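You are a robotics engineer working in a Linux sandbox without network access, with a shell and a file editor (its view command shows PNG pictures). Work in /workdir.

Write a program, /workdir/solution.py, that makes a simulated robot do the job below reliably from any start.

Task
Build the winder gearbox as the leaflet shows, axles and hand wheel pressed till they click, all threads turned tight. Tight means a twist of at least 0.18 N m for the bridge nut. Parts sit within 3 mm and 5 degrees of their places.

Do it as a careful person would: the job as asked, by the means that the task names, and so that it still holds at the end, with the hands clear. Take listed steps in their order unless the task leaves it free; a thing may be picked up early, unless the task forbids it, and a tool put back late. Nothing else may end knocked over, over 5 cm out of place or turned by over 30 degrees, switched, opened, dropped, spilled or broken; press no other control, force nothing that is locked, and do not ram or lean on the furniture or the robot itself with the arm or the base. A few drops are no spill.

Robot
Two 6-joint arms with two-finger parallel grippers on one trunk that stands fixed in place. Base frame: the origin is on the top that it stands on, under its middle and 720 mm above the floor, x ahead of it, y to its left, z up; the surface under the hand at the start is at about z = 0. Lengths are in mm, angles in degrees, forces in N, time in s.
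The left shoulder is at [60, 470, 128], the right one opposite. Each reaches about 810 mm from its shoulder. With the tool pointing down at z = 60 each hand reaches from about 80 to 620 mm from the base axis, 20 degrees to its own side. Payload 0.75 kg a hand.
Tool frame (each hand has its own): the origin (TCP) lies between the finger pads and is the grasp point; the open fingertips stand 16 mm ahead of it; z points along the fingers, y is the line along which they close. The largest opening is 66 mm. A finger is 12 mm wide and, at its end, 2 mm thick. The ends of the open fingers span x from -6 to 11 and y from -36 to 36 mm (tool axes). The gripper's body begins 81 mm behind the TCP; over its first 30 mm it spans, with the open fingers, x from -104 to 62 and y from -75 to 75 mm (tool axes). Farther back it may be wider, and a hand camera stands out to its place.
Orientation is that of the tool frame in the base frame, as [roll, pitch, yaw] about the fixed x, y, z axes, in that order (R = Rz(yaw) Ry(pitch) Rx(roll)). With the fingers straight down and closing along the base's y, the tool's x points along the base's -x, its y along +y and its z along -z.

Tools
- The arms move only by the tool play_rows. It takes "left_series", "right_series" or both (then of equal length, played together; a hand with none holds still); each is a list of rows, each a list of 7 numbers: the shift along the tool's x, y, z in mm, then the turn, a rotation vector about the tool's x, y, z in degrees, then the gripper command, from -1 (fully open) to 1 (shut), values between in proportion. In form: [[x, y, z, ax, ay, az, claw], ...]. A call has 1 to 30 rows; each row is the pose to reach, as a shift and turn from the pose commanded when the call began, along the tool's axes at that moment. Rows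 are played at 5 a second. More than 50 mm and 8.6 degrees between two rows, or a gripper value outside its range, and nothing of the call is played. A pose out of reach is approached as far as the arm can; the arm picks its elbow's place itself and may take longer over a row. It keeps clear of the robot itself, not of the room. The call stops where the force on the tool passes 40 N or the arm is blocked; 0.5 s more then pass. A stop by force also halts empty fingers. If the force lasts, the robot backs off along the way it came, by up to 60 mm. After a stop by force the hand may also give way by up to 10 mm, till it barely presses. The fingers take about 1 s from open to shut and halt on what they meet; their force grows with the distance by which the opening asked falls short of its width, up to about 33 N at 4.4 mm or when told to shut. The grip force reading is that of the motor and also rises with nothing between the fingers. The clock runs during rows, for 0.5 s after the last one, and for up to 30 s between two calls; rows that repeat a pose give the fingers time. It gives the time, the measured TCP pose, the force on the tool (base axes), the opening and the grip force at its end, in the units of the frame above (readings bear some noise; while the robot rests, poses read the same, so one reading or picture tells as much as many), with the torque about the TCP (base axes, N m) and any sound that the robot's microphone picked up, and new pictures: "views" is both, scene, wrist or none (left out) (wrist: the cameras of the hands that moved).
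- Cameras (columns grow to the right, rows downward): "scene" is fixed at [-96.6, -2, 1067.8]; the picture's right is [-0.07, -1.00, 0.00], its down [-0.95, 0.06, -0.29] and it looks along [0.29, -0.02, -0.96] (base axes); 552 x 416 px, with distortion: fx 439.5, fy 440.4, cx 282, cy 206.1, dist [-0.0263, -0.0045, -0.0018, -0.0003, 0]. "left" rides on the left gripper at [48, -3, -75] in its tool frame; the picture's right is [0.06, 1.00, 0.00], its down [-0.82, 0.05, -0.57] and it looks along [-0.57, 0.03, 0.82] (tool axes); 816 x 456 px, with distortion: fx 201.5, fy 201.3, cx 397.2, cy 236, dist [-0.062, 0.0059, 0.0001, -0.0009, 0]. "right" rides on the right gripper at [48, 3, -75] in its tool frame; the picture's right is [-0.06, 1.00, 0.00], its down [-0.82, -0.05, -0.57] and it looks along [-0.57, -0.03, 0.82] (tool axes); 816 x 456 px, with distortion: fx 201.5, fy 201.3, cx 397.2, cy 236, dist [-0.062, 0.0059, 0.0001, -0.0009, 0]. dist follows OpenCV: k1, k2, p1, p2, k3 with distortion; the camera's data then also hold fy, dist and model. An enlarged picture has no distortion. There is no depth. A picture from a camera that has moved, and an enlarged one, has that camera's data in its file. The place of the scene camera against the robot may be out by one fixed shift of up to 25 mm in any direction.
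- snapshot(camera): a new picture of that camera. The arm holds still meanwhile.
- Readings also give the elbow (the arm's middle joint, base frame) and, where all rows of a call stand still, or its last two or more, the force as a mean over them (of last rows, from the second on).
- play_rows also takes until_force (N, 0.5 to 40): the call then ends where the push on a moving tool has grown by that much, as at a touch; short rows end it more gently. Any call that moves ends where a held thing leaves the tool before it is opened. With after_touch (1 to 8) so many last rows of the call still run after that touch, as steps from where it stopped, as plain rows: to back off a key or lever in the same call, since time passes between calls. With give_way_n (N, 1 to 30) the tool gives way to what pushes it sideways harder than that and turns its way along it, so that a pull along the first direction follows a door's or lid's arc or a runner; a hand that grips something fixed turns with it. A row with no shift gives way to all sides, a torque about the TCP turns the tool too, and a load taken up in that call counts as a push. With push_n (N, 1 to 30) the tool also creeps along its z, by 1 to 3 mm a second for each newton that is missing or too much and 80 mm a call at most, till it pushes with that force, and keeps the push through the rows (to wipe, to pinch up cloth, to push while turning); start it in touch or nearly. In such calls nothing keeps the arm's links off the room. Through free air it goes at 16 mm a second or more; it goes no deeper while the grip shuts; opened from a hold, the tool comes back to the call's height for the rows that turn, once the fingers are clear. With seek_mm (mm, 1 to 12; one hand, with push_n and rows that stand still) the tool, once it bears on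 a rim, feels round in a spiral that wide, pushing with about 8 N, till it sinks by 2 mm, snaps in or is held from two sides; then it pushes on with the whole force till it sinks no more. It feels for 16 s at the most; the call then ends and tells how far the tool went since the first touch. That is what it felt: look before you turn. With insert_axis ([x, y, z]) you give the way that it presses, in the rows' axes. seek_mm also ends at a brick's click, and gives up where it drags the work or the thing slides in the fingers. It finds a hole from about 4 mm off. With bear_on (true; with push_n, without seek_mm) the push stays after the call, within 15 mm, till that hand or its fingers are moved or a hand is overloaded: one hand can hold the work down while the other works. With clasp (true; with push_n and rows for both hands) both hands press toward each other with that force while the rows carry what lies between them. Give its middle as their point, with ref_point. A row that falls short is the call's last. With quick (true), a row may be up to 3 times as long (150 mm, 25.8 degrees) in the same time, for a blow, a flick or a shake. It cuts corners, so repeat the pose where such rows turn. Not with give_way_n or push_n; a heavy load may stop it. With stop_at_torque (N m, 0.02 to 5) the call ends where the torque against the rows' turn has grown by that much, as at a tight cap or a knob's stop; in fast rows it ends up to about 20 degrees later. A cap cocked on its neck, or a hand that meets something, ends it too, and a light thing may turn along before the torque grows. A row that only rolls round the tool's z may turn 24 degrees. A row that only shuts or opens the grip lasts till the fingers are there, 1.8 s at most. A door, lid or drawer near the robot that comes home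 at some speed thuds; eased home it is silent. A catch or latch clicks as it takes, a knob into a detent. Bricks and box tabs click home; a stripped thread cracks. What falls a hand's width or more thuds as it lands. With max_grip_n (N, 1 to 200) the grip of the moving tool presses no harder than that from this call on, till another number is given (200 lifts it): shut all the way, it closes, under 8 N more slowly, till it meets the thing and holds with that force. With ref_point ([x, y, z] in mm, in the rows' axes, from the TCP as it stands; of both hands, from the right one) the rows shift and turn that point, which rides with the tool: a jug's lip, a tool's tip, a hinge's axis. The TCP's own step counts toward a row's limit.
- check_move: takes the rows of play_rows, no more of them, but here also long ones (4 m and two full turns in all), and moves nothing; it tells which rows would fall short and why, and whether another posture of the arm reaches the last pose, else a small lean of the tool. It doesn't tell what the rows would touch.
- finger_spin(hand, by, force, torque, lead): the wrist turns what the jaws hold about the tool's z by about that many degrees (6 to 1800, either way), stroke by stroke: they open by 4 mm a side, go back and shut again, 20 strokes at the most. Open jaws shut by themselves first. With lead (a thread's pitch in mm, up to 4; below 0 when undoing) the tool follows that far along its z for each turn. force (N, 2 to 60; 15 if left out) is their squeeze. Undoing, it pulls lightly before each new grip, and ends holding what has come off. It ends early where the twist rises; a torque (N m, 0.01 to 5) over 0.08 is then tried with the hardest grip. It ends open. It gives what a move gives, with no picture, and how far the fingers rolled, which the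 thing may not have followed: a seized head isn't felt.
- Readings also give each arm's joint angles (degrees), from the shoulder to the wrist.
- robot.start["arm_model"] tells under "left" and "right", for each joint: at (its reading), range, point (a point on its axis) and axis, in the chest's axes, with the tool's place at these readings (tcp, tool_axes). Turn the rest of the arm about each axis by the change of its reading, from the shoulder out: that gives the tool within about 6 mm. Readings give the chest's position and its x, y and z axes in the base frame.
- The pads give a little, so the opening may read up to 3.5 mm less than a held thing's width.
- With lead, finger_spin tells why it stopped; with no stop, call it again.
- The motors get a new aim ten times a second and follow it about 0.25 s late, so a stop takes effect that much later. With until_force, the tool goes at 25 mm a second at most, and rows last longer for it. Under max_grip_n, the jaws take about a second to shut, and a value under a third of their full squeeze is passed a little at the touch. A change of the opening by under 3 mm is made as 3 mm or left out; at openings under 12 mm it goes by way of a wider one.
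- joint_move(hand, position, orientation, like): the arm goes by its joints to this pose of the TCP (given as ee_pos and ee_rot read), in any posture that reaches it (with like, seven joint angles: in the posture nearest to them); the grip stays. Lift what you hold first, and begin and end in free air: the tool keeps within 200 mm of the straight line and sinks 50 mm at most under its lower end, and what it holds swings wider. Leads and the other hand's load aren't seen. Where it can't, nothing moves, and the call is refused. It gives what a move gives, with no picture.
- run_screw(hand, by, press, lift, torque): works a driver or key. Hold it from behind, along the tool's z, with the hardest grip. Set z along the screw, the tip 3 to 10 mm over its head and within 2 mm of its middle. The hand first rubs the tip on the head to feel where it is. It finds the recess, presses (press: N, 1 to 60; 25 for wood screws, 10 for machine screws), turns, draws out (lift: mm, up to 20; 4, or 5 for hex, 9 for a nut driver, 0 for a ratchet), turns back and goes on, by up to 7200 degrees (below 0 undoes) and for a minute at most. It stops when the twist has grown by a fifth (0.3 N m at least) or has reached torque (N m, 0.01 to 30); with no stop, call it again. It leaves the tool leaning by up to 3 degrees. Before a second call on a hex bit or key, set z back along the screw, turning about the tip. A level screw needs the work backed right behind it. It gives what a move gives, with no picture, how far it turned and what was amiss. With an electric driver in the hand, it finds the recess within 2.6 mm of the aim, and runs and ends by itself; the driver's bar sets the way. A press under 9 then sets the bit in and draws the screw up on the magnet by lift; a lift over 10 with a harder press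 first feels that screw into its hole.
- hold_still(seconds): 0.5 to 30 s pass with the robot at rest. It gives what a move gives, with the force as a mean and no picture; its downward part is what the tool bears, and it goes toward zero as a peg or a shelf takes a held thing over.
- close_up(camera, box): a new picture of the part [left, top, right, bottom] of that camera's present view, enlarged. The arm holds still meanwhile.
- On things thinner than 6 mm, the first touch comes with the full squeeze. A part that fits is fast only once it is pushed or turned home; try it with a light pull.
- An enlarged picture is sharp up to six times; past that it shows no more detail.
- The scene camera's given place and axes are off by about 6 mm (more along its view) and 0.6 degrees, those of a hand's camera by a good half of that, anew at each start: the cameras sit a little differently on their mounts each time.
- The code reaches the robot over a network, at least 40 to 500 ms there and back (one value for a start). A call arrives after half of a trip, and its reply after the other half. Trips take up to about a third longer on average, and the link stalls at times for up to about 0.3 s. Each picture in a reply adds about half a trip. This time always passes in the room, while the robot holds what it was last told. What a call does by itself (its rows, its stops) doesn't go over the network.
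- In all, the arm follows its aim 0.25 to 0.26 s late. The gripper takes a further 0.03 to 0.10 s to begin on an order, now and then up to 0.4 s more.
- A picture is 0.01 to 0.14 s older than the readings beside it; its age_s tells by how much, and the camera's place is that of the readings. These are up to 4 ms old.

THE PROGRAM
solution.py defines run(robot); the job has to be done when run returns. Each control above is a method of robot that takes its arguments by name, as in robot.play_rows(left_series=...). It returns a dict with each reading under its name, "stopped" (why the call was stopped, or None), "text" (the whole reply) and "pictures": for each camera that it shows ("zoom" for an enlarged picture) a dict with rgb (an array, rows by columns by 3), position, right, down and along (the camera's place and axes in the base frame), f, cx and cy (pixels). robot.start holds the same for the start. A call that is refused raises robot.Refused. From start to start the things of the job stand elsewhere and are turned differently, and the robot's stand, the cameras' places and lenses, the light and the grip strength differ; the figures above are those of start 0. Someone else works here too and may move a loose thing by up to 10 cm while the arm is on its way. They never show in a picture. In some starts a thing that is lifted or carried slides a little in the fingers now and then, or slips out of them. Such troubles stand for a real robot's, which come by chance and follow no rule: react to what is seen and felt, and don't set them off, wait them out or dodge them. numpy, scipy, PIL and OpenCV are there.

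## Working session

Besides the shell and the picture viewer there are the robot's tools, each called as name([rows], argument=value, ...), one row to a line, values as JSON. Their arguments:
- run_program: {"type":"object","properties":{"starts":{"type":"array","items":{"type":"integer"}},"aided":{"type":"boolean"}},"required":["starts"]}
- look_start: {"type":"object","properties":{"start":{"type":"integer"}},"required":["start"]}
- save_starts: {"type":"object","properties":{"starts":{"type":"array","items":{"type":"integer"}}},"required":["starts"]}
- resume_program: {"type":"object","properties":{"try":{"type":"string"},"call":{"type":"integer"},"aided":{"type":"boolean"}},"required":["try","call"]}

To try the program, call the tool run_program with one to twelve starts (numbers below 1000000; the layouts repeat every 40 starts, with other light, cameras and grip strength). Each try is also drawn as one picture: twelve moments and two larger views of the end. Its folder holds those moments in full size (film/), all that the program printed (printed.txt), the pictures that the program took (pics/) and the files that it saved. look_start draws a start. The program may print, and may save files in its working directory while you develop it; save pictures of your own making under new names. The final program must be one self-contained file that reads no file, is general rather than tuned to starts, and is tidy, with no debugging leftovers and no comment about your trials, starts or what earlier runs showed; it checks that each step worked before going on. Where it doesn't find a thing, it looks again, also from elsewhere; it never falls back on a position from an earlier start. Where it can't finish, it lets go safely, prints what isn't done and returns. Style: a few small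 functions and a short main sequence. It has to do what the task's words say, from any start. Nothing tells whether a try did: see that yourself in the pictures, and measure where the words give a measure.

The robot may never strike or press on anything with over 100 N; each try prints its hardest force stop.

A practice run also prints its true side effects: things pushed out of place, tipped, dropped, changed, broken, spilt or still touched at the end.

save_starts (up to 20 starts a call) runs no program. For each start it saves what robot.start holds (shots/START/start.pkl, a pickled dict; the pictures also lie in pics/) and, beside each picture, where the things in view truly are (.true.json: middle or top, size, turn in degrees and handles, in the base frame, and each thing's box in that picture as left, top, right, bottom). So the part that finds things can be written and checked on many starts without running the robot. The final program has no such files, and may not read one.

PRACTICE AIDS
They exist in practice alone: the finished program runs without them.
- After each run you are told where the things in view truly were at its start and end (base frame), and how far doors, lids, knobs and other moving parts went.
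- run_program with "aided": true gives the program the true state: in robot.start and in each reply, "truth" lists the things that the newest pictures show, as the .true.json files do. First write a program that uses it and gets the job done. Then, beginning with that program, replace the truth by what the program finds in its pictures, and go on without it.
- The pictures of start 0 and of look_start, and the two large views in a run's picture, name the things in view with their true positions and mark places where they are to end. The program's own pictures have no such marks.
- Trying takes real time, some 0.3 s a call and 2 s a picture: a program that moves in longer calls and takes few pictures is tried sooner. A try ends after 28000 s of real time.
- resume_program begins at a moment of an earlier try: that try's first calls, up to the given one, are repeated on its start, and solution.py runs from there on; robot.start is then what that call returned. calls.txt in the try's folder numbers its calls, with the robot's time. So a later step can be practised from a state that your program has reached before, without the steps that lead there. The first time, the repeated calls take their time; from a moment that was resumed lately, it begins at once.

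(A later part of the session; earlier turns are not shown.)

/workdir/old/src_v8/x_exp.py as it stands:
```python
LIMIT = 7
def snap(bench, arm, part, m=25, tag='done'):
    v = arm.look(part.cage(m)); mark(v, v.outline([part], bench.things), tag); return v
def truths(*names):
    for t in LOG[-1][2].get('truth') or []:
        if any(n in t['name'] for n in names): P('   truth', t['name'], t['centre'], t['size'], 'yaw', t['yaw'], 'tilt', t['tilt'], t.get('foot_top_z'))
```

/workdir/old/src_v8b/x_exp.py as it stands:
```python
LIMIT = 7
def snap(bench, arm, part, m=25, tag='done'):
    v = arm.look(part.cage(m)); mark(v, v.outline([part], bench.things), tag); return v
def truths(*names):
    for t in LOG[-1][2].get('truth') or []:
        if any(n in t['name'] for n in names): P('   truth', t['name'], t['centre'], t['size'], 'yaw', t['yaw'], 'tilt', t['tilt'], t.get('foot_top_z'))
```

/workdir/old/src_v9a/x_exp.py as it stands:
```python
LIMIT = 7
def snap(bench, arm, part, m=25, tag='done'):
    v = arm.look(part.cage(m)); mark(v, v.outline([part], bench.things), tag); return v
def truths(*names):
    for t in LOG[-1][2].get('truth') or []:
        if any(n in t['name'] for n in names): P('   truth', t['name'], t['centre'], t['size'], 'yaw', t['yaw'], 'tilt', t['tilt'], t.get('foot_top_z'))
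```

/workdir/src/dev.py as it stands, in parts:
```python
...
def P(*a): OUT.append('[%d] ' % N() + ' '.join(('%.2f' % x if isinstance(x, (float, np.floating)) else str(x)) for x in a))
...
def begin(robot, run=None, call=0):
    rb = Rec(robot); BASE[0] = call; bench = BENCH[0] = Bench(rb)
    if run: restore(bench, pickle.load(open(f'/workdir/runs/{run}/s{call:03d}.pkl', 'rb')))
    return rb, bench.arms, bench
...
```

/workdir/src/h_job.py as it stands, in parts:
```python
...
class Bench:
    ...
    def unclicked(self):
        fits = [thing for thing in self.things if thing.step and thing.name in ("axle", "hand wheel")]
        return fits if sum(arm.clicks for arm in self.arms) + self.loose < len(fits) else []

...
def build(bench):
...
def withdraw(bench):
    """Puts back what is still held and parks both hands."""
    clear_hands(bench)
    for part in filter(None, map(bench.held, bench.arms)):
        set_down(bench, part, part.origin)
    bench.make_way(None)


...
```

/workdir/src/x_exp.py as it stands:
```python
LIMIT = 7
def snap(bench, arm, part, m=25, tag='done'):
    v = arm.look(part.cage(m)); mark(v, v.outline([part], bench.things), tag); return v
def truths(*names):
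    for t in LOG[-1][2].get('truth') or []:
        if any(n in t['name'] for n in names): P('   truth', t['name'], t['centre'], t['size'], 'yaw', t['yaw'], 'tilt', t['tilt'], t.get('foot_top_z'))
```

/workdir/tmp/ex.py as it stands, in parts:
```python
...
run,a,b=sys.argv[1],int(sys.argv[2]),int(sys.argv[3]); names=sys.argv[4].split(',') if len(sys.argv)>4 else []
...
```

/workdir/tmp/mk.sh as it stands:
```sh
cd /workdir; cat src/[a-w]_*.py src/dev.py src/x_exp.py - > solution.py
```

```bash
cd /workdir && cat src/c_vision.py src/g_find.py
```

```text
# ---------------------------------------------------------------- pictures


class View:
    """A picture taken from the pose T, with the fingers that stand in it."""

    def __init__(self, picture, T, fingers):
        self.rgb = picture["rgb"].astype(np.float32) + 8
        self.f = np.array([picture["f"], picture.get("fy", picture["f"])])
        self.centre = np.array([picture["cx"], picture["cy"]])
        self.T, self.fingers, self.slopes = T, fingers, {}
        self.size, self.white = np.array(self.rgb.shape[1::-1]), np.percentile(self.rgb[::4, ::4], 90, axis=(0, 1))

    def pixels(self, points, camera=None):
        p = carry(inv(self.T if camera is None else camera), points)
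        return np.clip(p[..., :2] / np.maximum(p[..., 2:], 1e-3), -9, 9) * self.f + self.centre

    def sample(self, uv, image=None):
        """Colours at an array of pixels, NaN outside the picture."""
        uv = uv.astype(np.float32)
        return cv2.remap(self.rgb if image is None else image, uv[..., 0], uv[..., 1], cv2.INTER_LINEAR,
                         borderMode=cv2.BORDER_CONSTANT, borderValue=(np.nan,) * 4)

    def plan(self, z):
        """A map of what lies at the height z round the picture's middle: its cells and their log colours."""
        ray = self.T[:3, :3] @ np.r_[(self.size / 2 - self.centre) / self.f, 1]
        cells = self.T[:3, 3] + ray * (z - self.T[2, 3]) / ray[2] + square(270)
        return cells, np.log(self.sample(self.pixels(cells)))

    def hides(self, points, screens):
        """Which points lie outside the picture, or behind the fingers or one of `screens`."""
        rays = points[:, None] + unit(self.T[:3, 3] - points)[:, None] * SIGHT_STEPS[:, None]
        hidden = (abs(self.pixels(points) / self.size - 0.5) > 0.495).any(1)
        for thing in screens:
            hidden |= (thing.gap(rays) < -0.05).any(1)
        return hidden | (self.fingers.gap(rays) < 0.3).any(1)

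    def outline(self, things, screens=()):
        """The edges of these things that should show."""
        found = [moved(thing.T, thing.shape.edges(carry(inv(thing.T), self.T[:3, 3]))) for thing in things]
        edges = np.vstack(found)
        return edges[~self.hides(edges[:, :3], {*things, *screens})]

    def across(self, edges):
        """Each edge point's pixel, the way across the edge there, and the pixels per mm."""
        uv = self.pixels(edges[:, :3])
        along = self.pixels(edges[:, :3] + 0.1 * edges[:, 3:]) - uv
        depth = carry(inv(self.T), edges[:, :3])[:, 2:]
        return uv, unit(along[:, ::-1] * [1, -1]), self.f[0] / np.maximum(depth, 10)


SIGHT_STEPS = np.r_[0.5, 1, 2, 3, np.arange(4, 60, 2), np.arange(60, 260, 5)]


def moved(T, edges):
    return np.c_[carry(T, edges[:, :3]), edges[:, 3:] @ T[:3, :3].T]


def trace(view, edges, reach):
    """Finds each edge within `reach` mm: its pixel, and the way across it, scaled to mm and by trust."""
    uv, normal, scale = view.across(edges)
    offsets = np.arange(-reach - 1, reach + 1, 0.1)
    line = uv[:, None] + (normal * scale)[:, None] * offsets[:, None]
    aside = (normal[:, ::-1] * [1, -1] * scale)[:, None]
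    colours = np.mean([view.sample(line + aside * s) for s in (-0.25, 0, 0.25)], axis=0)
    sigma = max(1.2, 10 / np.median(scale))
    slope = np.nan_to_num(norm(gaussian_filter1d(colours, sigma, axis=1, order=1), axis=2))
    contrast = np.nan_to_num(2.5 * sigma * slope / gaussian_filter1d(colours.mean(2), sigma, axis=1))
    peak = (slope >= np.roll(slope, 1, 1)) & (slope > np.roll(slope, -1, 1)) & (abs(offsets) < reach)
    merit = peak * np.minimum(contrast, 0.3) * np.exp(-(offsets / reach) ** 2)
    rows, best = np.arange(len(uv)), np.clip(merit.argmax(1), 1, len(offsets) - 2)
    a, b, c = (slope[rows, best + i] for i in (-1, 0, 1))
    offset = offsets[best] + 0.1 * np.clip((a - c) / (2 * (a - 2 * b + c) - 1e-9), -1, 1)
    trust = (merit[rows, best] > 0) * np.clip(contrast[rows, best] / 0.15 - 0.3, 0, 1)
    return uv + normal * scale * offset[:, None], normal / scale * trust[:, None]


def fit(view, T, edges, doubt, reaches=(1.5, 1.0, 0.6, 0.4)):
    """Refines the pose T of what has these edges; `doubt` is how far each freedom may be off.

    Returns the pose and the share of the edges that were met."""
    if len(edges) < 12:
        return T, 0.0
    edges, x = moved(inv(T), edges), np.zeros(6)
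    for reach in reaches:
        uv, normal = trace(view, moved(T @ twist(x), edges), reach)

        def misfit(x):
            off = view.pixels(carry(T @ twist(x), edges[:, :3])) - uv
            return np.r_[(off * normal).sum(1), 0.05 * len(edges) ** 0.5 * x / doubt]

        x = least_squares(misfit, x, loss=lambda z: lenient(z, len(edges)), f_scale=reach / 3, max_nfev=20).x
    trust = norm(normal * view.across(moved(T @ twist(x), edges))[2], axis=1)
    return T @ twist(x), np.mean(trust * (abs(misfit(x)[:-6]) < 0.25 * trust))


def lenient(z, count):
    """A loss that forgives outliers among the first `count` residuals only."""
    loss = np.array([z, np.ones_like(z), np.zeros_like(z)])
    t = 1 + z[:count]
    loss[:, :count] = np.log(t), 1 / t, -1 / t ** 2
    return loss


def match(view, edges, moves, blur):
    """How well the picture bears out these edges, shifted by each of `moves`: up to 1."""
    if len(edges) < 12:
        return np.zeros(len(moves))
    _, normal, scale = view.across(edges)
    sigma = max(0.8, round(2 * blur * np.median(scale)) / 2)
    if sigma not in view.slopes:
        smooth = cv2.GaussianBlur(np.log(view.rgb), (0, 0), sigma)
        view.slopes[sigma] = [cv2.Sobel(smooth, -1, i, 1 - i) * sigma * 0.3 for i in (1, 0)]
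    uv = view.pixels(edges[:, :3] + moves[:, None])
    gx, gy = (np.nan_to_num(view.sample(uv, slope)) for slope in view.slopes[sigma])
    across, whole = ((gx * normal[:, :1] + gy * normal[:, 1:]) ** 2).sum(2), (gx ** 2 + gy ** 2).sum(2)
    return ((2 * across - whole) / (whole + 0.08 ** 2)).mean(1)


def grid(reach, step):
    x, y = np.meshgrid(*[np.arange(-reach, reach + step / 2, step)] * 2)
    return np.c_[x.ravel(), y.ravel(), 0 * x.ravel()]


def square(reach):
    """The cells of a map."""
    count = int(reach / 1.5)
    return grid(count * 1.5, 1.5).reshape(2 * count + 1, -1, 3)


def resemblance(field, pattern):
    """How like the pattern a map is round each cell, up to 1."""
    def mean(image, kernel):
        return cv2.filter2D(image.astype(np.float32), -1, kernel / kernel.sum())

    known, filled = ~np.isnan(field), np.nan_to_num(field)
    shares, means, squares = ([mean(image, np.maximum(sign * pattern, 0)) for sign in (1, -1)]
                              for image in (known, filled, filled ** 2))
    seen = np.minimum(*shares) > 0.8
    means, squares = (np.array(sums) / np.maximum(shares, 0.5) for sums in (means, squares))
    return seen * (means[0] - means[1]) / 2 / np.sqrt(abs(squares.mean(0) - means.mean(0) ** 2) + 0.05 ** 2)


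def peaks(cells, scores, count):
    """The highest summits of a map, as (score, place)."""
    summits = np.where(scores >= cv2.dilate(scores, np.ones((11, 11))), scores, -1).ravel()
    return [(summits[i], cells.reshape(-1, 3)[i]) for i in np.argsort(-summits)[:count]]


def first(pair):
    return pair[0]


# ---------------------------------------------------------------- finding things

WHITE, TEAL = (1, 1, 1), (0.35, 0.61, 0.61)
PAINTS = {"rack": (0.73, 0.6, 0.45), "bridge": (0.78, 0.2, 0.22), "double gear": (1.03, 0.54, 0.32),
          "output gear": (0.34, 0.47, 0.83), "hand wheel": TEAL, "input gear": TEAL, "pillar": (0.7, 0.57, 0.27),
          "nut": (0.25, 0.25, 0.25), "long spacer": WHITE, "medium spacer": WHITE, "short spacer": WHITE}


def best_guess(bench, view, part, moves, turns=(0,), blur=0.5):
    """Which of these shifts and turns of a part, with what rides on it, the picture bears out best: (score, pose)."""
    family, options = bench.family(part), []
    screens = [thing for thing in bench.things if thing not in family and norm(thing.place - part.place) < 200]
    for turn in turns:
        guess = [Thing(thing.name, part.T @ spin(2, turn) @ inv(part.T) @ thing.T) for thing in family]
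        scores = match(view, view.outline(guess, screens * (part is not bench.bed)), moves, blur)
        options.append((scores.max(), pose(moves[scores.argmax()]) @ part.T @ spin(2, turn)))
    return max(options, key=first)


def painted(view, name, T):
    """How well the colour on top of what stands at T suits this part, up to 1."""
    colours = view.sample(view.pixels(carry(T, SHAPES[name].patch))[None])[0]
    off = np.log(np.median(np.nan_to_num(colours, nan=1), axis=0) / view.white / PAINTS[name])
    return np.exp(-off.var() / 0.2 ** 2 - off.mean() ** 2 / 1.3 ** 2)


def sightings(view, name):
    """Where something of this part's outline and colour shows in the picture, as (score, pose, view)."""
    shape, paint, found = SHAPES[name], np.log(PAINTS[name]), []
    cells, colours = view.plan(shape.face + REST_TOP * (name == "bridge"))
    field = colours @ unit(paint - paint.mean() + 0.001)
    around = square(shape.half[0] + 8)
    bore = norm(around, axis=2) < 2.9
    for yaw in range(0, 180, 20) if isinstance(shape, Plate) else [0]:
        gap = shape.gap(carry(spin(2, -yaw), around + UP * (shape.face - 0.1)))
        outside = (gap > 0) * (gap < 3 + shape.half[1] / 4) * (10 * bore + (name != "nut"))
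        for score, place in peaks(cells, resemblance(field, (gap < 0) - outside), 24 if name == "nut" else 8):
            T = pose(place - UP * shape.face, (0, 0, yaw))
            found.append((score * painted(view, name, T), T, view))
    return found


def refine(bench, views, view, part):
    """Fits a roughly placed part to a picture; a plate, whose holes repeat, also along its length and end for end."""
    if isinstance(part.shape, Plate):
        part.T = best_guess(bench, view, part, grid(24, 2), np.arange(-12, 13, 3), 1.2)[1]
        view = max(views, key=lambda view: len(view.outline([part])) - norm(view.T[:3, 3] - part.place) / 10)
    part.T = best_guess(bench, view, part, grid(5, 0.8), part.shape.turns)[1]
    if isinstance(part.shape, Plate):
        moves = np.array(list(product(np.arange(-80, 80, 0.8), (-0.8, 0, 0.8), [0]))) @ part.T[:3, :3].T
        part.T = best_guess(bench, view, part, moves, (0, 180))[1]


def candidates(bench, views, part):
    """Poses that the part may have, the likeliest first, with how well all the pictures bear them out."""
    plate, tried, options = isinstance(part.shape, Plate), [], []
    for score, T, view in sorted((s for view in views for s in sightings(view, part.name)), key=first, reverse=True):
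        if score < 0.2 or len(tried) == (4 if plate else 16):
            break
        if all(norm(T[:3, 3] - place) > 4 + 20 * plate for place in tried) and bench.is_free(T[:3, 3]):
            tried.append(T[:3, 3])
            part.T = T
            refine(bench, views, view, part)
            scores = [best_guess(bench, view, part, grid(4, 0.8))[0] * painted(view, part.name, part.T)
                      for view in views if not view.hides(carry(part.T, part.shape.patch), []).any()]
            options.append((sum(scores) / (len(scores) + 1), part.T))
            part.T = NOWHERE
    return sorted(options, key=first, reverse=True)


def find_bed_again(bench, views):
    """Looks for the bed farther off if no picture shows it in its place."""
    bed, before = bench.bed, bench.bed.T
    if max(best_guess(bench, view, bed, grid(8, 1))[0] for view in views) < 0.3:
        view = max(views, key=lambda view: len(view.outline([bed])))
        bed.T = best_guess(bench, view, bed, grid(112, 4), np.arange(-45, 46, 3), 2.5)[1]
        score, T = best_guess(bench, view, bed, grid(6, 0.8), np.arange(-2, 2.1, 0.5))
        bed.T = T if score > 0.3 else before


def survey(bench):
    """Finds the bed and all that stands loose on the table; what is in doubt gets a close look."""
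    views, parts = list(bench.tour()), [thing for thing in bench.things if thing.name in PAINTS and thing.base is None]
    find_bed_again(bench, views)
    if any(map(bench.held, bench.arms)):
        return
    rack, along = bench.rack, bench.rack.T[:3, 0]
    for part in parts:
        part.lose()
    for name in PAINTS:
        missing = [part for part in parts if part.name == name]
        for support, T in candidates(bench, views, missing[0]) if missing else ():
            if missing and support > 0.1 and bench.is_free(T[:3, 3]):
                missing[0].T = T
                P('found', name, support, T[:3, 3], heading(T[:3, 0]))
                if support > 0.22 and "spacer" not in name or name in GRIPS and confirm(bench, missing[0]):
                    missing.pop(0)
                else:
                    missing[0].T = NOWHERE
    if rack.T[:3, 0] @ along < 0:
        rack.T = rack.T @ spin(2, 180)
    bench.rests += [Thing("rest", part.T @ shift(0, 0, -REST_TOP)) for part in parts if part.name == "bridge"]
    bench.backdrop = max(bench.backdrop, *(part.place[0] + 38 for part in parts))


def confirm(bench, part):
    """Looks at a part from close by and from two sides, which shows whether it has the right height."""
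    move, rays, top = best_move(bench, part, part.T, part.T, LEANS), [], part.place[2] + part.shape.height
    if move.cost == np.inf:
        return False
    arm, inward = move.arm, np.array([250, 300 * move.arm.side, 0]) - part.place
    hover(bench, move, part)
    for aside in (0, 90 * np.sign(inward @ arm.T[:3, 1])):
        if aside:
            arm.glide(pose(unit(inward) * 20) @ arm.T @ shift(0, aside, 0), step=25, rest=4)
        if not locate(bench, arm, part, 12):
            return False
        rays.append((carry(arm.T, arm.mount[:3, 3]), part.place + UP * part.shape.height))
    (eye, seen), (other_eye, other_seen) = rays
    along = np.linalg.lstsq(np.c_[seen - eye, other_eye - other_seen], other_eye - eye, rcond=None)[0][0]
    meeting = eye + along * (seen - eye)
    P('confirm', meeting - UP * top)
    part.T = pose(meeting - UP * part.shape.height - part.place) @ part.T
    return abs(meeting[2] - top) < 4.5


def locate(bench, arm, part, reach):
    """Looks for a part within `reach` of where it should stand; returns whether it is there."""
    view = arm.look(part.cage(reach + 3))
    guess = Thing(part.name, best_guess(bench, view, part, grid(reach, 0.8), part.shape.turns)[1])
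    edges = view.outline([guess], bench.others(part))
    T, share = fit(view, guess.T, edges, np.array([3, 3, 1, 0.3, 0.3, 3]), (1, 0.6, 0.4))
    if share > 0.25:
        part.T = pose(T[:3, 3], (0, 0, heading(T[:3, 0])))
    return share > 0.25


def support(view, things, screens=()):
    """How well the picture bears out that these things stand where they are thought to, up to 1."""
    return match(view, view.outline(things, screens), np.zeros((1, 3)), 0.4)[0]


def see_bed(bench, view):
    """Finds the bed afresh in this picture."""
    bed, options = bench.bed, []
    before = bed.T
    for reach in (0, 12):
        bed.T = best_guess(bench, view, bed, grid(reach, 1))[1]
        edges = view.outline(bench.family(bed), bench.things)
        bed.T = fit(view, bed.T, edges, np.array([2, 2, 0.5, 0.1, 0.1, 0.5]), (2.5, 1.5, 1, 0.6, 0.4))[0]
        options.append((support(view, bench.family(bed), bench.things), bed.T))
        bed.T = before
        if options[0][0] > 0.7:
            break
    score, T = max(options, key=first)
    P('  bed', score)
    if score < 0.3:
        raise Trouble("the bed is not where it was")
    bed.T = T


def see_held(view, part):
    """Checks how the part sits in the fingers, between which it may have slid, tipped or turned.

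    A shift along the line of sight hardly shows in the picture, so it takes the strongest evidence."""
    hand, options = part.base.T, []
    before = part.at
    moves = np.array(list(product(np.arange(-7, 7.1, 0.5), [0], range(-9, 10)))) @ hand[:3, :3].T
    costs = norm(moves, axis=1) / 33 + (moves @ unit(part.place - view.T[:3, 3]) / 12) ** 2
    costs *= 1 if part.name in ("axle", "nut", "short spacer") else 0.25
    for tilt, turn in product(range(-15, 16, 3), part.shape.turns if part.shape.toothed else [0]):
        tipped = hand @ pose(TIP, (0, tilt, 0)) @ pose(-TIP) @ part.at @ spin(2, turn)
        scores = match(view, view.outline([Thing(part.name, tipped)]), moves, 0.4) - costs
        options.append((scores.max() - abs(tilt) / 50, pose(moves[scores.argmax()]) @ tipped))
    score, T = max(options, key=first)
    part.T = fit(view, T, view.outline([Thing(part.name, T)]), np.array([0.5, 0.5, 0.2, 0.3, 0.3, 3]), (0.8, 0.6, 0.4))[0]
    P('held', support(view, [part]), score, untwist(part.at @ inv(before))[3:], (part.at - before)[:3, 3])
    mark(view, view.outline([part]), 'held')


def see_top(bench, view, part):
    """Finds the top of a standing axle, which leans till it has clicked: (score, how far off its place)."""
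    edges, moves = view.outline([part], bench.others(part)), grid(8, 0.4)
    edges = edges[edges[:, 2] > part.place[2] + part.shape.height - 8]
    return max(zip(match(view, edges, moves, 0.4) - norm(moves, axis=1) / 100, moves), key=first)


def see_from_side(bench, arm):
    """Finds the bed from beside the input gear; returns how high above its seat that gear's teal begins."""
    x = LEAFLET[0].x
    view = arm.look(carry(bench.bed.T, list(product((x - 70, x + 120), [0], (-15, 75)))))
    see_bed(bench, view)
    foot, heights = carry(bench.bed.T, (x, 0, BED_TOP)), np.arange(2, 46)
    front = foot + 12 * unit((view.T[:3, 3] - foot) * [1, 1, 0]) + UP * heights[:, None]
    red, green, _ = (view.sample(view.pixels(front)[None])[0] / view.white).T
    teal = green > 1.3 * red
    height = heights[np.argmax(np.cumsum(teal[::-1] - 0.5)[::-1])]
    mark(view, np.vstack([view.outline(bench.family(bench.bed), bench.things)[:, :3], front[teal]]), 'side')
    P('RES side', 'tip', carry(inv(bench.bed.T), carry(arm.T, TIP)) - (x, 0, 0), 'w', arm.width, 'gear', height)
    return height


def see_seated(bench, arm, part):
    """Checks that the part just let go stands on its seat, and notes how its teeth stand."""
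    view = arm.look(part.cage(30))
    see_bed(bench, view)
    score, T = best_guess(bench, view, part, grid(1 + 1.5 * part.shape.toothed, 0.5), part.shape.turns, 0.4)
    if part.name == "axle":
        score = arm.snapped + see_top(bench, view, part)[0]
    P('seated', score)
    if score < 0.25:
        part.lose()
        raise Trouble(f"the {part.name} is not on its seat")
    if part.shape.toothed:
        edges = view.outline([Thing(part.name, T)], bench.others(part))
        T = fit(view, T, edges, np.array([1, 1, 0.5, 0.5, 0.5, 5]), (1, 0.6, 0.4))[0]
        part.T = pose(part.place, (0, 0, heading(T[:3, 0])))
```

```bash
cd /workdir && cat src/e_cal.py src/f_plan.py
```

```text
# ---------------------------------------------------------------- calibration

Sight = namedtuple("Sight", "arm q view points uv normal")


def adjust(arms, bed, sights):
    """Fits both arms' faults and the bed's place to what was seen of the bed."""
    doubt, yaw = np.tile([1.8] * 6 + [0.4] * 3 + [0.25] * 3, 2), heading(bed.T[:3, 0])

    def misfit(x):
        B, off = pose((*x[24:26], 0), (0, 0, x[26])), []
        for s in sights:
            camera = s.arm.tool(s.q, x[:12] if s.arm is arms[0] else x[12:24]) @ s.arm.mount
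            off.append(((s.view.pixels(carry(B, s.points), camera) - s.uv) * s.normal).sum(1))
        return np.r_[np.concatenate(off), 0.6 * x[:24] / doubt, 0.1 * (x[26] - yaw)]

    count = sum(len(s.uv) for s in sights)
    x = np.r_[arms[0].fault, arms[1].fault, bed.T[:2, 3], yaw]
    x = least_squares(misfit, x, loss=lambda z: lenient(z, count), f_scale=max(0.3, 40 / count), max_nfev=25).x
    arms[0].fault, arms[1].fault, bed.at = x[:12], x[12:24], pose((*x[24:26], 0), (0, 0, x[26]))
    for s in sights:
        s.view.fingers.at = s.arm.tool(s.q, s.arm.fault)
        s.view.T = s.view.fingers.at @ s.arm.mount


def find_rings(view):
    """The middles of the bed's teal and blue rings, as far as they show, by their x on the bed."""
    inner, ring, outer = (np.exp(-(norm(square(26), axis=2) - radius) ** 2 / 4) for radius in (11, 15.5, 20))
    cells, colours = view.plan(BED_TOP)
    scores = np.minimum(*(resemblance(colours @ (-1, 0.5, 0.5), ring - beside) for beside in (inner, outer)))
    found, rim = {}, circle(15.5, 0)[:, :3]
    for score, place in peaks(cells, scores, 3):
        on, within = np.log(view.sample(view.pixels(np.array([place + rim, place + 0.65 * rim]))))
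        red, green, blue = np.median(np.nan_to_num(on - within), axis=0)
        if score > 0.55 and blue - red > 0.2:
            found.setdefault(2 * PITCH * (1 if blue - green > 0.3 * (blue - red) else -1), place)
    P('rings', list(found))
    return found


def find_bed(bench):
    """Places the bed roughly, by its two rings."""
    rings = {}
    for view in bench.tour():
        rings.update(find_rings(view))
        if len(rings) == 2:
            teal, blue = (rings[x] for x in sorted(rings))
            bench.bed.at = pose((teal + blue) / 2 * [1, 1, 0], (0, 0, heading(blue - teal)))
            return
    raise Trouble("the bed is not to be seen")


def calibrate(bench):
    """Looks at the bed from many postures to learn where the hands truly are."""
    bed, sights = bench.bed, []
    for arm in bench.arms:
        arm.fault = np.zeros(12)
    find_bed(bench)
    for arm in bench.arms:
        bench.make_way(arm)
        for back, height, roll, lean in ((70, 200, 0, 0), (40, 150, 70, 0), (40, 150, -70, 0), (160, 130, 0, 25),
                                         (0, 210, 140 * arm.side, 0)):
            away = (bed.place - SHOULDER * [1, arm.side, 0]) * [1, 1, 0]
            place = bed.place - unit(away) * max(back, norm(away) - 500) + UP * height
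            place[0] = min(place[0], 330)
            arm.travel(downward(place, heading(away) + 180 + roll, lean), rest=4)
            if not arm.fingers_seen:
                arm.find_fingers()
            view = arm.look(bed.cage(25))
            rings = find_rings(view)
            if rings:
                points, seen = np.repeat([[(x, 0, BED_TOP) for x in rings], list(rings.values())], 2, axis=1)
                scale = norm(seen[0] - view.T[:3, 3]) / view.f[0]
                sights.append(Sight(arm, arm.q, view, points, view.pixels(seen), np.tile(np.eye(2), (len(rings), 1)) * scale))
                adjust(bench.arms, bed, sights)
    for reach in (2.5, 1.5, 1.0, 0.7) if sights else ():
        for i, s in enumerate(sights):
            edges = s.view.outline([bed], bench.things)
            sights[i] = Sight(*s[:3], carry(inv(bed.T), edges[:, :3]), *trace(s.view, edges, reach))
        adjust(bench.arms, bed, sights)
    P('calibrated', np.array([support(s.view, [bed]) for s in sights]), bench.arms[0].fault[:6], bench.arms[1].fault[:6], untwist(bed.T))
    if any(sum(s.arm is arm and support(s.view, [bed]) > 0.3 for s in sights) < 3 for arm in bench.arms):
        raise Trouble("the hands' pictures of the bed do not agree")
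    bench.calibrated = True


# ---------------------------------------------------------------- room for the hand

Grip = namedtuple("Grip", "height width")
GRIPS = {"axle": Grip(27, 6), "short spacer": Grip(4, 13), "medium spacer": Grip(10, 13),
         "long spacer": Grip(18, 13), "pillar": Grip(36, 13), "input gear": Grip(52, 14),
         "double gear": Grip(11.5, 27), "output gear": Grip(13, 30.6), "bridge": Grip(1, 30),
         "nut": Grip(6.5, 26), "hand wheel": Grip(7, 42)}
CLEAR = 95.0  # whatever is carried this high passes over everything
HAND_BOXES = np.array([[(-35, -75, -111), (30, 75, -81)], [(-120, -25, -140), (-60, 25, -88)],
                       [(30, -25, -110), (62, 25, -68)], [(-45, -40, -240), (45, 40, -111)]], float)
HAND_CORNERS = np.array([np.where((i & 1, i & 2, i & 4), *box) for box in HAND_BOXES for i in range(8)])
STANDS = (0, 40, 270, 300), (0, 24, 57, 300)  # heights, and how far the stands at the back lean away there
TRUNK = np.vstack([circle(45, z) for z in (20, 60, 100, 130)] + [circle(22, z, -z / 4) for z in range(80, 400, 20)]
                  + [circle(radius, z) + np.r_[SHOULDER * [1, side, 0], 0, 0, 0] for side in (1, -1)
                     for radius, z in ((110, 10), (110, 50), (110, 88), (85, 88), (55, 130), (55, 180))])[:, :3]


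def hand_at(point, yaw, lean=0):
    """The tool's pose with the fingertips at this point."""
    return downward(point, yaw, lean) @ pose(-TIP)


def strain(T, side):
    """How awkward this pose is for an arm; infinite out of reach."""
    span = norm(wrist_of(T, side))
    if span > 592:
        return np.inf
    q = joints_for(T, side)
    if abs(q[5]) > 160 or abs(q[0]) > 150 or not 15 < q[4] < 122:
        return np.inf
    return (q[5] / 110) ** 2 + (max(0, span - 555) / 25) ** 2


def clearance(T, opening, points, backdrop):
    """How near the hand comes to these points and to the leaning backdrop on its way down to T."""
    p = carry(inv(T), points - UP * np.arange(0, 60, 12)[:, None, None])
    boxes = [np.maximum(low - p, p - high).max(-1).min() for low, high in HAND_BOXES]
    x, _, z = carry(T, HAND_CORNERS).T
    return min(Fingers(opening).gap(p).min(), *boxes, (backdrop + np.interp(z, *STANDS) - x).min())


def crowding(room):
    return max(0, 14 - room) ** 2 / 20 + 30 * (room < 0)


def stance(bench, arm, foot, grip, lean, yaws, part, *obstacles):
    """The cost and yaw of the best way for this arm to take this grip on what stands at `foot`."""
    if norm(foot - SHOULDER * [1, arm.side, 0]) > 570 + 4 * abs(lean):
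        return np.inf, 0
    points = np.vstack([TRUNK, *obstacles] + [carry(thing.T, thing.shape.rims[::3, :3]) for thing in bench.others(part)
                                              if norm((thing.place - foot)[:2]) > 5 and not isinstance(thing.shape, Plate)])
    points = np.vstack([points[norm((points - foot)[:, :2], axis=1) < 260], -999 * UP])
    options = [(np.inf, 0)]
    for yaw in yaws:
        low, high = (hand_at((*foot[:2], z + grip.height), yaw, lean) for z in (foot[2], CLEAR))
        cost = max(strain(low, arm.side), strain(high, arm.side))
        if cost < min(options)[0]:
            room = clearance(low, grip.width + 12, points, bench.backdrop + 20 * (part.name == "bridge"))
            options.append((cost + crowding(room), yaw))
    return min(options)


ALL_ROUND = range(0, 360, 15)
Move = namedtuple("Move", "cost arm lean pick_yaw place_yaw goal")


def best_move(bench, part, start, goal, leans):
    """The handiest way for one arm to bring a part from one pose to another."""
    best, ways = Move(np.inf, *[None] * 5), [(ALL_ROUND, ALL_ROUND)]
    if part.name == "bridge":
        ways = [[[heading(T[:3, 0]) + flip] for T in (start, goal)] for flip in (0, 180)]
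    for lean, arm, yaws in product(leans, bench.arms, ways):
        cost, chosen = abs(lean) / 6, []
        for T, choice in zip((start, goal), yaws):
            if cost < best.cost:
                extra, yaw = stance(bench, arm, T[:3, 3], GRIPS[part.name], lean, choice, part)
                cost, chosen = cost + extra, chosen + [yaw]
        if cost < best.cost:
            best = Move(cost, arm, lean, *chosen, goal)
    return best


LEANS = 0, 8, -8, 16, -16, 24, -24


def stops(bench, part):
    """Where a part may be set down on its way: an axle in a free hole, anything else on the bare table."""
    if part.name == "axle":
        holes = [bench.bed.T @ shift(i * PITCH, 0, AXLE_FOOT) for i in range(-2, 3)]
        return [T for T in holes if all(norm(T[:3, 3] - thing.place) > 5 for thing in bench.things)]
    spots = np.array(list(product(range(95, 320, 20), range(-300, 301, 25), [2])), float)
    room = np.min([thing.gap(spots + UP * thing.place[2]) for thing in bench.others(part) + bench.rests], axis=0)
    spots = sorted(spots[room > part.shape.half[0] + 16], key=lambda spot: norm(abs(spot) - SHOULDER * [1, -1, 0]))
    return [shift(x, y, 0) for x, y, _ in spots[:40]]


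def next_move(bench, part, goal, straight):
    """The move to the goal, or to a stop on the way there if two moves are handier than one."""
    last_leans = [0] if part.name == "nut" else LEANS
    best = best_move(bench, part, part.T, goal, last_leans)
    least = best.cost - {"hand wheel": 1, "bridge": 99}.get(part.name, 3)
    for stop in stops(bench, part) if least > 0 and not (straight and least < np.inf) else ():
        second = best_move(bench, part, stop, goal, last_leans[:2])
        if second.cost < least and norm((stop - goal)[:3, 3]) > 5:
            first = best_move(bench, part, part.T, stop, LEANS)
            if first.cost + second.cost < least:
                best, least = first, first.cost + second.cost
    if best.cost == np.inf:
        raise Trouble(f"the {part.name} is out of reach")
    return best


SIDE_LEAN, PINCH_HEIGHT, STANDBY, GEAR_LIFT = 65, 21, 30, 38
HAND_POINTS = np.vstack([list(product(*np.linspace(*box, 5).T)) for box in HAND_BOXES]
                        + [list(product((-28, 28), (-32, 32), (-50, -65)))])
Team = namedtuple("Team", "cost pincher yaw lift")


def beside(foot, yaw, back=0):
    """The hand's pose from the side, so far short of pinching an axle that stands at `foot`."""
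    return hand_at(foot + UP * PINCH_HEIGHT + spin(2, yaw)[:3, 0] * (back - 2), yaw, SIDE_LEAN)


def team_up(bench, axle, wheel):
    """The handiest way for one hand to pinch an axle from the side while the other holds its gear up by the wheel."""
    low = np.vstack([TRUNK] + [carry(thing.T, thing.shape.rims[:, :3]) for thing in bench.things + bench.rests
                               if thing.name in ("rack", "rest", "pillar")])
    best = Team(np.inf, None, None, None)
    for (pincher, lifter), flank, slant in product((bench.arms, bench.arms[::-1]), (1, -1), range(-10, 41, 10)):
        yaw = heading(bench.bed.T[:3, 0]) + flank * (90 + slant)
        poses = [beside(axle.place, yaw, back) for back in (0, STANDBY)]
        cost = max(strain(T, pincher.side) for T in poses) + abs(slant - 15) / 15
        if cost < best.cost:
            elbow, wrist = (frame[:3, 3] for frame in links(joints_for(poses[1], pincher.side), pincher.side)[2:4])
            room = min(*(clearance(T, 14, low, bench.backdrop + 10) for T in poses),
                       norm(np.linspace(elbow, wrist, 12)[:, None] - TRUNK, axis=2).min() - 35)
            cost += crowding(room)
        for lean in range(-40, 41, 10) if cost < best.cost else ():
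            extra, turn = stance(bench, lifter, wheel.place + UP * GEAR_LIFT, GRIPS[wheel.name], lean, ALL_ROUND, wheel,
                                 carry(poses[0], HAND_POINTS))
            if cost + extra + abs(lean) / 20 < best.cost:
                best = Team(cost + extra + abs(lean) / 20, pincher, yaw, Move(extra, lifter, lean, turn, turn, None))
                best_room = room, slant
    if best.cost == np.inf:
        raise Trouble("the hands do not reach the axle under the input gear")
    P('team', best.cost, best.pincher.name, wrap(best.yaw), best_room, best.lift[2:4])
    return best
```

```bash
cd /workdir && ls runs | tail -12; sh tmp/mk.sh <<'EOF'
@guarded
def run(robot):
    rb, arms, bench = begin(robot, '075_start11', 826)
    P('unclicked', [(t.name, t.step.x) for t in bench.unclicked()], [a.clicks for a in arms], bench.loose)
    build(bench)
    withdraw(bench)
    P('RES final', bench.unclicked(), bench.loose, bench.meshed)
EOF
cat tmp/ex.py; python3 tmp/ex.py 052_start4 545 615 pillar | cut -c1-220
```

```text
070_start11
071_start11
072_start11
073_start11
074_start11
075_start11
076_start11
077_start11
078_start11
079_start11
080_start11
081_start11
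import sys,re,pickle
run,a,b=sys.argv[1],int(sys.argv[2]),int(sys.argv[3]); names=sys.argv[4].split(',') if len(sys.argv)>4 else []
L=pickle.load(open(f'/workdir/runs/{run}/log.pkl','rb')); lines=open(f'/workdir/runs/{run}/out.txt').read().split('\n')
base=int(re.findall(r'\[(\d+)\] ===== end',' '.join(lines))[0])-len(L)+1
cen=[]
for l in lines:
    m=re.match(r'\[(\d+)\] (.*)',l)
    if not m or not a<=int(m.group(1))<=b: continue
    n,t=int(m.group(1)),m.group(2)
    if 'centre' in t: cen.append(re.sub(r'\s+',' ',t[9:])); continue
    if t.startswith('found') or 'fit see_held' in t: continue
    tr=''
    if t.startswith(('enter','held','down','click','heard','gripped')): tr=[(x['centre'],x['tilt']) for x in L[n-base][2].get('truth') or [] if any(k in x['name'] for k in names) and ('axle' not in x['name'] or x['centre'][2]>38.5)]
    if cen and t.startswith(('enter','click')): t+=' c%d%s'%(len(cen),cen[-1]); cen=[]
    print(n,re.sub(r'\s+',' ',t)[:170],tr or '')
545  fit see_bed 450 0.64 [0.28 0.04 0.05 0. ] 
545  bed 0.78 
545 seated 0.78 
545 ===== Step(name='pillar', x=115.0, z=16, entry=78) t 990.80 
545 move pillar [153.15 329.16 0. ] 0.36 left (0, 120, 90) True 
548  fit locate 220 0.55 [ 0.16 -0.18 0.3 0. ] 
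550  fit locate 220 0.61 [-0.47 0.31 0.44 -0.02] 
552 gripped 12.50 [ 1.1 0.86 35.08] [([157.0, 329.0, 24.0], 1), ([255.0, -121.0, 40.0], 0)]
554 ===== held t 1006.40 
557 held 0.79 0.78 [-0.01 0.05 0. ] [-0.43 -0. -0.02] [([272.0, 107.0, 117.0], 1), ([255.0, -121.0, 40.0], 0)]
557  fit see_bed 257 0.74 [-0.1 -0.01 -0.09 0. ] 
557  bed 0.72 
559 enter [ 1.91 -1.9 63.52 0.17 0.35] F [-3.7, 6.7, 9.9] w 12.50 c1[0.34 0.03] [([273.0, 105.0, 102.0], 1), ([255.0, -121.0, 40.0], 0)]
560 coax [ 3.66 -3.91 62.99 -0.24 -0.13] F [3.4, -6.1, 11.0] w 12.20 
561 coax [ 4.47 -4.99 62.64 -0.57 -0.55] F [2.4, -4.6, 10.1] w 12.20 
563 coax [ 4.63 -5.24 62.64 -0.65 -0.6 ] F [-0.1, -0.2, 6.7] w 12.20 
564 coax [ 5.49 -5.83 62.6 -0.9 -0.98] F [3.1, -6.4, 10.5] w 12.20 
566 held 0.67 0.68 [-0. 0.03 0. ] [-0.05 0.03 -1. ] [([273.0, 110.0, 120.0], 8), ([255.0, -121.0, 40.0], 0)]
566  fit see_bed 288 0.60 [ 0.08 0.09 0. -0.17] 
566  fit see_bed 288 0.60 [ 0.08 0.09 0. -0.17] 
566  bed 0.58 
573 enter [ 3.01 -1.79 64.18 -0.19 0.04] F [-3.2, 7.1, 10.0] w 12.00 c6[-0.39 0.12] [([274.0, 108.0, 103.0], 8), ([255.0, -121.0, 40.0], 0)]
574 coax [ 4.23 -2.97 64.15 -0.34 -0.28] F [1.5, -4.2, 11.3] w 12.00 
575 coax [ 5.4 -3.5 63.83 -0.55 -0.52] F [1.7, -5.0, 11.8] w 12.00 
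577 coax [ 5.19 -3.53 63.85 -0.6 -0.43] F [-1.7, 2.2, 7.9] w 12.00 
578 coax [ 6.04 -4.69 63.51 -0.84 -0.81] F [1.8, -5.4, 12.1] w 12.20 
580 held 0.70 0.71 [-0.01 0.02 0. ] [-0.02 0.04 -0. ] [([274.0, 112.0, 119.0], 9), ([255.0, -121.0, 40.0], 0)]
580  fit see_bed 263 0.56 [ 0. 0.01 -0.03 0. ] 
580  fit see_bed 263 0.56 [ 0. 0.01 -0.03 0. ] 
580  bed 0.53 
587 enter [ 0.81 0.87 64.47 0.3 0.19] F [-3.4, 7.9, 11.7] w 12.20 c6[-0.17 -0.26] [([274.0, 111.0, 103.0], 10), ([255.0, -121.0, 40.0], 0)]
588 coax [ 1.04 0.69 64.45 0.27 0.06] F [2.6, -4.3, 11.8] w 12.20 
589 coax [ 1.23 0.57 64.44 0.18 0.01] F [1.8, -3.5, 11.3] w 12.20 
591 coax [ 1.74 0.33 64.62 0.06 -0.18] F [0.5, -1.4, 11.7] w 12.00 
592 coax [ 2.53 0.02 64.5 0.02 -0.32] F [2.5, -5.4, 11.5] w 12.00 
592 gauge [ 2.53 0.02 64.5 0.02 -0.32] F [2.5, -5.4, 11.5] w 12.00 
595 held 0.69 0.68 [0.03 0.08 0. ] [-0.75 -0.07 -0.02] [([273.0, 112.0, 122.0], 10), ([255.0, -121.0, 40.0], 0)]
595  fit see_bed 284 0.54 [ 0.02 -0.21 0.08 -0.02] 
595  fit see_bed 284 0.54 [ 0.02 -0.21 0.08 -0.02] 
595  bed 0.52 
597 enter [-0.4 -1.39 61.98 0.42 0.79] F [-4.0, 10.1, 7.9] w 12.00 c1[ 0.25 -0.37] [([272.0, 111.0, 103.0], 10), ([255.0, -121.0, 40.0], 0)]
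598 coax [ 0. -1.84 61.88 0.34 0.74] F [1.7, -5.2, 12.5] w 12.00 
599 coax [ 0.1 -1.99 61.86 0.3 0.6 ] F [1.3, -3.1, 11.6] w 12.00 
601 coax [-0.08 -1.52 61.76 0.39 0.65] F [-1.2, -1.3, 11.7] w 12.00 
602 coax [ 0.67 -2.32 61.74 0.18 0.42] F [2.1, -3.7, 13.0] w 12.00 
604 held 0.65 0.66 [0.04 0.05 0. ] [-0.63 -0.02 0.99] [([275.0, 112.0, 123.0], 11), ([255.0, -121.0, 40.0], 0)]
604  fit see_bed 296 0.50 [-0.01 -0.02 0.04 0.07] 
604  fit see_bed 296 0.50 [-0.01 -0.02 0.04 0.07] 
604  bed 0.53 
610 enter [ 0.99 0.95 54.47 0.75 1.24] F [-1.0, 3.3, 0.8] w 12.00 c5[-0.1 0.51] [([274.0, 114.0, 97.0], 13), ([255.0, -121.0, 40.0], 0)]
611 down [-2.63 8.81 -1.65 0.94 0.56] F [-0.5, 5.7, 8.5] w 12.00 [([275.0, 122.0, 41.0], 12), ([255.0, -121.0, 40.0], 0)]
615  fit see_bed 423 0.53 [ 0.03 -0.16 0. 0.12] 
615  fit see_bed 423 0.53 [ 0.03 -0.16 0. 0.12] 
615  bed 0.49 
615 seated 0.20 
615 TROUBLE the pillar is not on its seat 
```

resume_program(try="075_start11", call=826, aided=true)

```text
start 11: the program ran to its end; ended at 2148 s after 96 calls; force stops 0; side effects: none; picture: runs/082_start11/film.png
truly, at the start (base frame, mm): gearbox bed middle [259.0, 16.0, 39.0], turned -95.0 degrees; short spacer middle [131.0, 115.0, 4.0], turned 46.0 degrees; medium spacer middle [124.0, 254.0, 9.0], turned -97.0 degrees; long spacer middle [166.0, 318.0, 13.0], turned -7.0 degrees; input gear middle [272.0, -182.0, 34.0], turned 105.0 degrees; double gear middle [193.0, -171.0, 9.0], turned -115.0 degrees; double gear middle [292.0, -497.0, 9.0], turned 39.0 degrees; double gear middle [98.0, -216.0, 9.0], turned -129.0 degrees; output gear middle [368.0, -351.0, 10.0], turned -104.0 degrees; pillar middle [224.0, 257.0, 24.0], turned -29.0 degrees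; pillar middle [176.0, 257.0, 24.0], turned 68.0 degrees; gearbox bridge middle [355.0, -43.0, 15.0], turned -97.0 degrees; gear axle middle [348.0, 328.0, 38.0], turned -71.0 degrees; gear axle middle [360.0, 292.0, 38.0], turned -71.0 degrees; gear axle middle [373.0, 256.0, 38.0], turned -71.0 degrees; gear axle middle [385.0, 220.0, 38.0], turned -71.0 degrees
truly, at the end (base frame, mm): gearbox bed middle [259.0, 14.0, 39.0], turned -95.0 degrees; short spacer middle [259.0, 14.0, 20.0], turned 32.0 degrees; medium spacer middle [256.0, -22.0, 25.0], turned -112.0 degrees; input gear middle [265.0, 87.0, 50.0], turned 112.0 degrees; double gear middle [262.0, 50.0, 25.0], turned -95.0 degrees; double gear middle [256.0, -22.0, 42.0], turned 101.0 degrees; double gear middle [259.0, 14.0, 33.0], turned -125.0 degrees; output gear middle [253.0, -59.0, 53.0], turned -132.0 degrees; pillar middle [249.0, -100.0, 40.0], turned -44.0 degrees; pillar middle [268.0, 128.0, 40.0], turned 61.0 degrees; gearbox bridge middle [259.0, 15.0, 67.0], turned -95.0 degrees; gear axle middle [259.0, 14.0, 38.0], turned 26.0 degrees; gear axle middle [262.0, 50.0, 38.0], turned 18.0 degrees; bridge nut middle [249.0, -101.0, 77.0], turned -28.0 degrees; bridge nut middle [268.0, 129.0, 77.0], turned -171.0 degrees; hand wheel middle [265.0, 87.0, 83.0], turned -138.0 degrees
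```

```bash
cd /workdir && grep -v "centre\|  bear\|  fit" runs/082_start11/out.txt | cut -c1-200 | head -120; cat runs/082_start11/printed.txt | tail -5
```

```text
[826] unclicked [('axle', 72.7), ('axle', 36.35), ('axle', 0.0), ('axle', -36.35), ('axle', -72.7), ('hand wheel', -72.7)] [4, 1] 0
[826] ===== click t 1949.80
[826] press hand wheel -72.70 left 120
[828]   bed 0.90
[828] leaning [0. 0. 0.]
[849] click False 30.36 [0.2, -0.9, 35.5] [ 3.67 -4.3   0.2 ]
[849] pushed [-1.55  1.11  0.03]
[851] team 4.28 left 164.79 (np.float64(15.484792060380402), 10) (30, 300)
[855]   bed 0.87
[855] RES side tip [ -5.65 -28.17  65.33] w 12.90 gear 2
[857]   bed 0.76
[857] RES side tip [ -7.15 -28.19  29.06] w 12.90 gear 2
[868]   bed 0.60
[868] RES side tip [ -1.29 -18.1   25.93] w 12.90 gear 32
[873]   bed 0.60
[873] RES side tip [ 2.72 -7.36 29.24] w 12.90 gear 32
[876]   bed 0.57
[876] RES side tip [ 0.74  2.41 25.88] w 12.90 gear 30
[880] RES 3 0 [-0.    0.01 -0.07 -0.11  0.04  0.03] [-0.09 -0.03  0.1 ] [-1.5, 1.9, 3.3] 4.40
[881] RES 3 3 [ 0.    0.   -0.04 -0.1   0.04  0.01] [-0.07 -0.13  0.1 ] [2.0, -0.4, 3.5] 4.40
[882] RES 3 -3 [ 0.06  0.    0.    0.13 -0.07  0.1 ] [-0.35  0.12  0.  ] [-2.9, -3.4, 0.1] 4.40
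[883] RES 3 0 [ 0.09 -0.06  0.1   0.17 -0.08  0.02] [-0.33 -0.3   0.1 ] [0.1, -3.1, 1.4] 4.40
[884] heard: snap
[884] RES 6 0 [ 0.09 -0.06  0.16  0.39 -0.08 -0.29] [-0.42 -0.1   0.22] [1.8, -0.1, 3.5] 4.40
[888] heard: pop
[889]   bed 0.62
[889] RES side tip [ -6.31 -27.51  28.12] w 12.60 gear 8
[889] RES round False False
[899]   bed 0.61
[899] RES side tip [ -2.02 -17.93  26.83] w 12.60 gear 35
[901]   bed 0.61
[901] RES side tip [ 1.12 -5.72 26.4 ] w 12.60 gear 33
[904]   bed 0.61
[904] RES side tip [ 2.47  2.61 27.91] w 12.60 gear 33
[906] heard: snap
[912]   bed 0.71
[912] RES side tip [ -4.73 -28.11  26.33] w 13.30 gear 2
[912] RES round True True
[922] RES final [] 0 True
[922] ===== end t 2148.20
```

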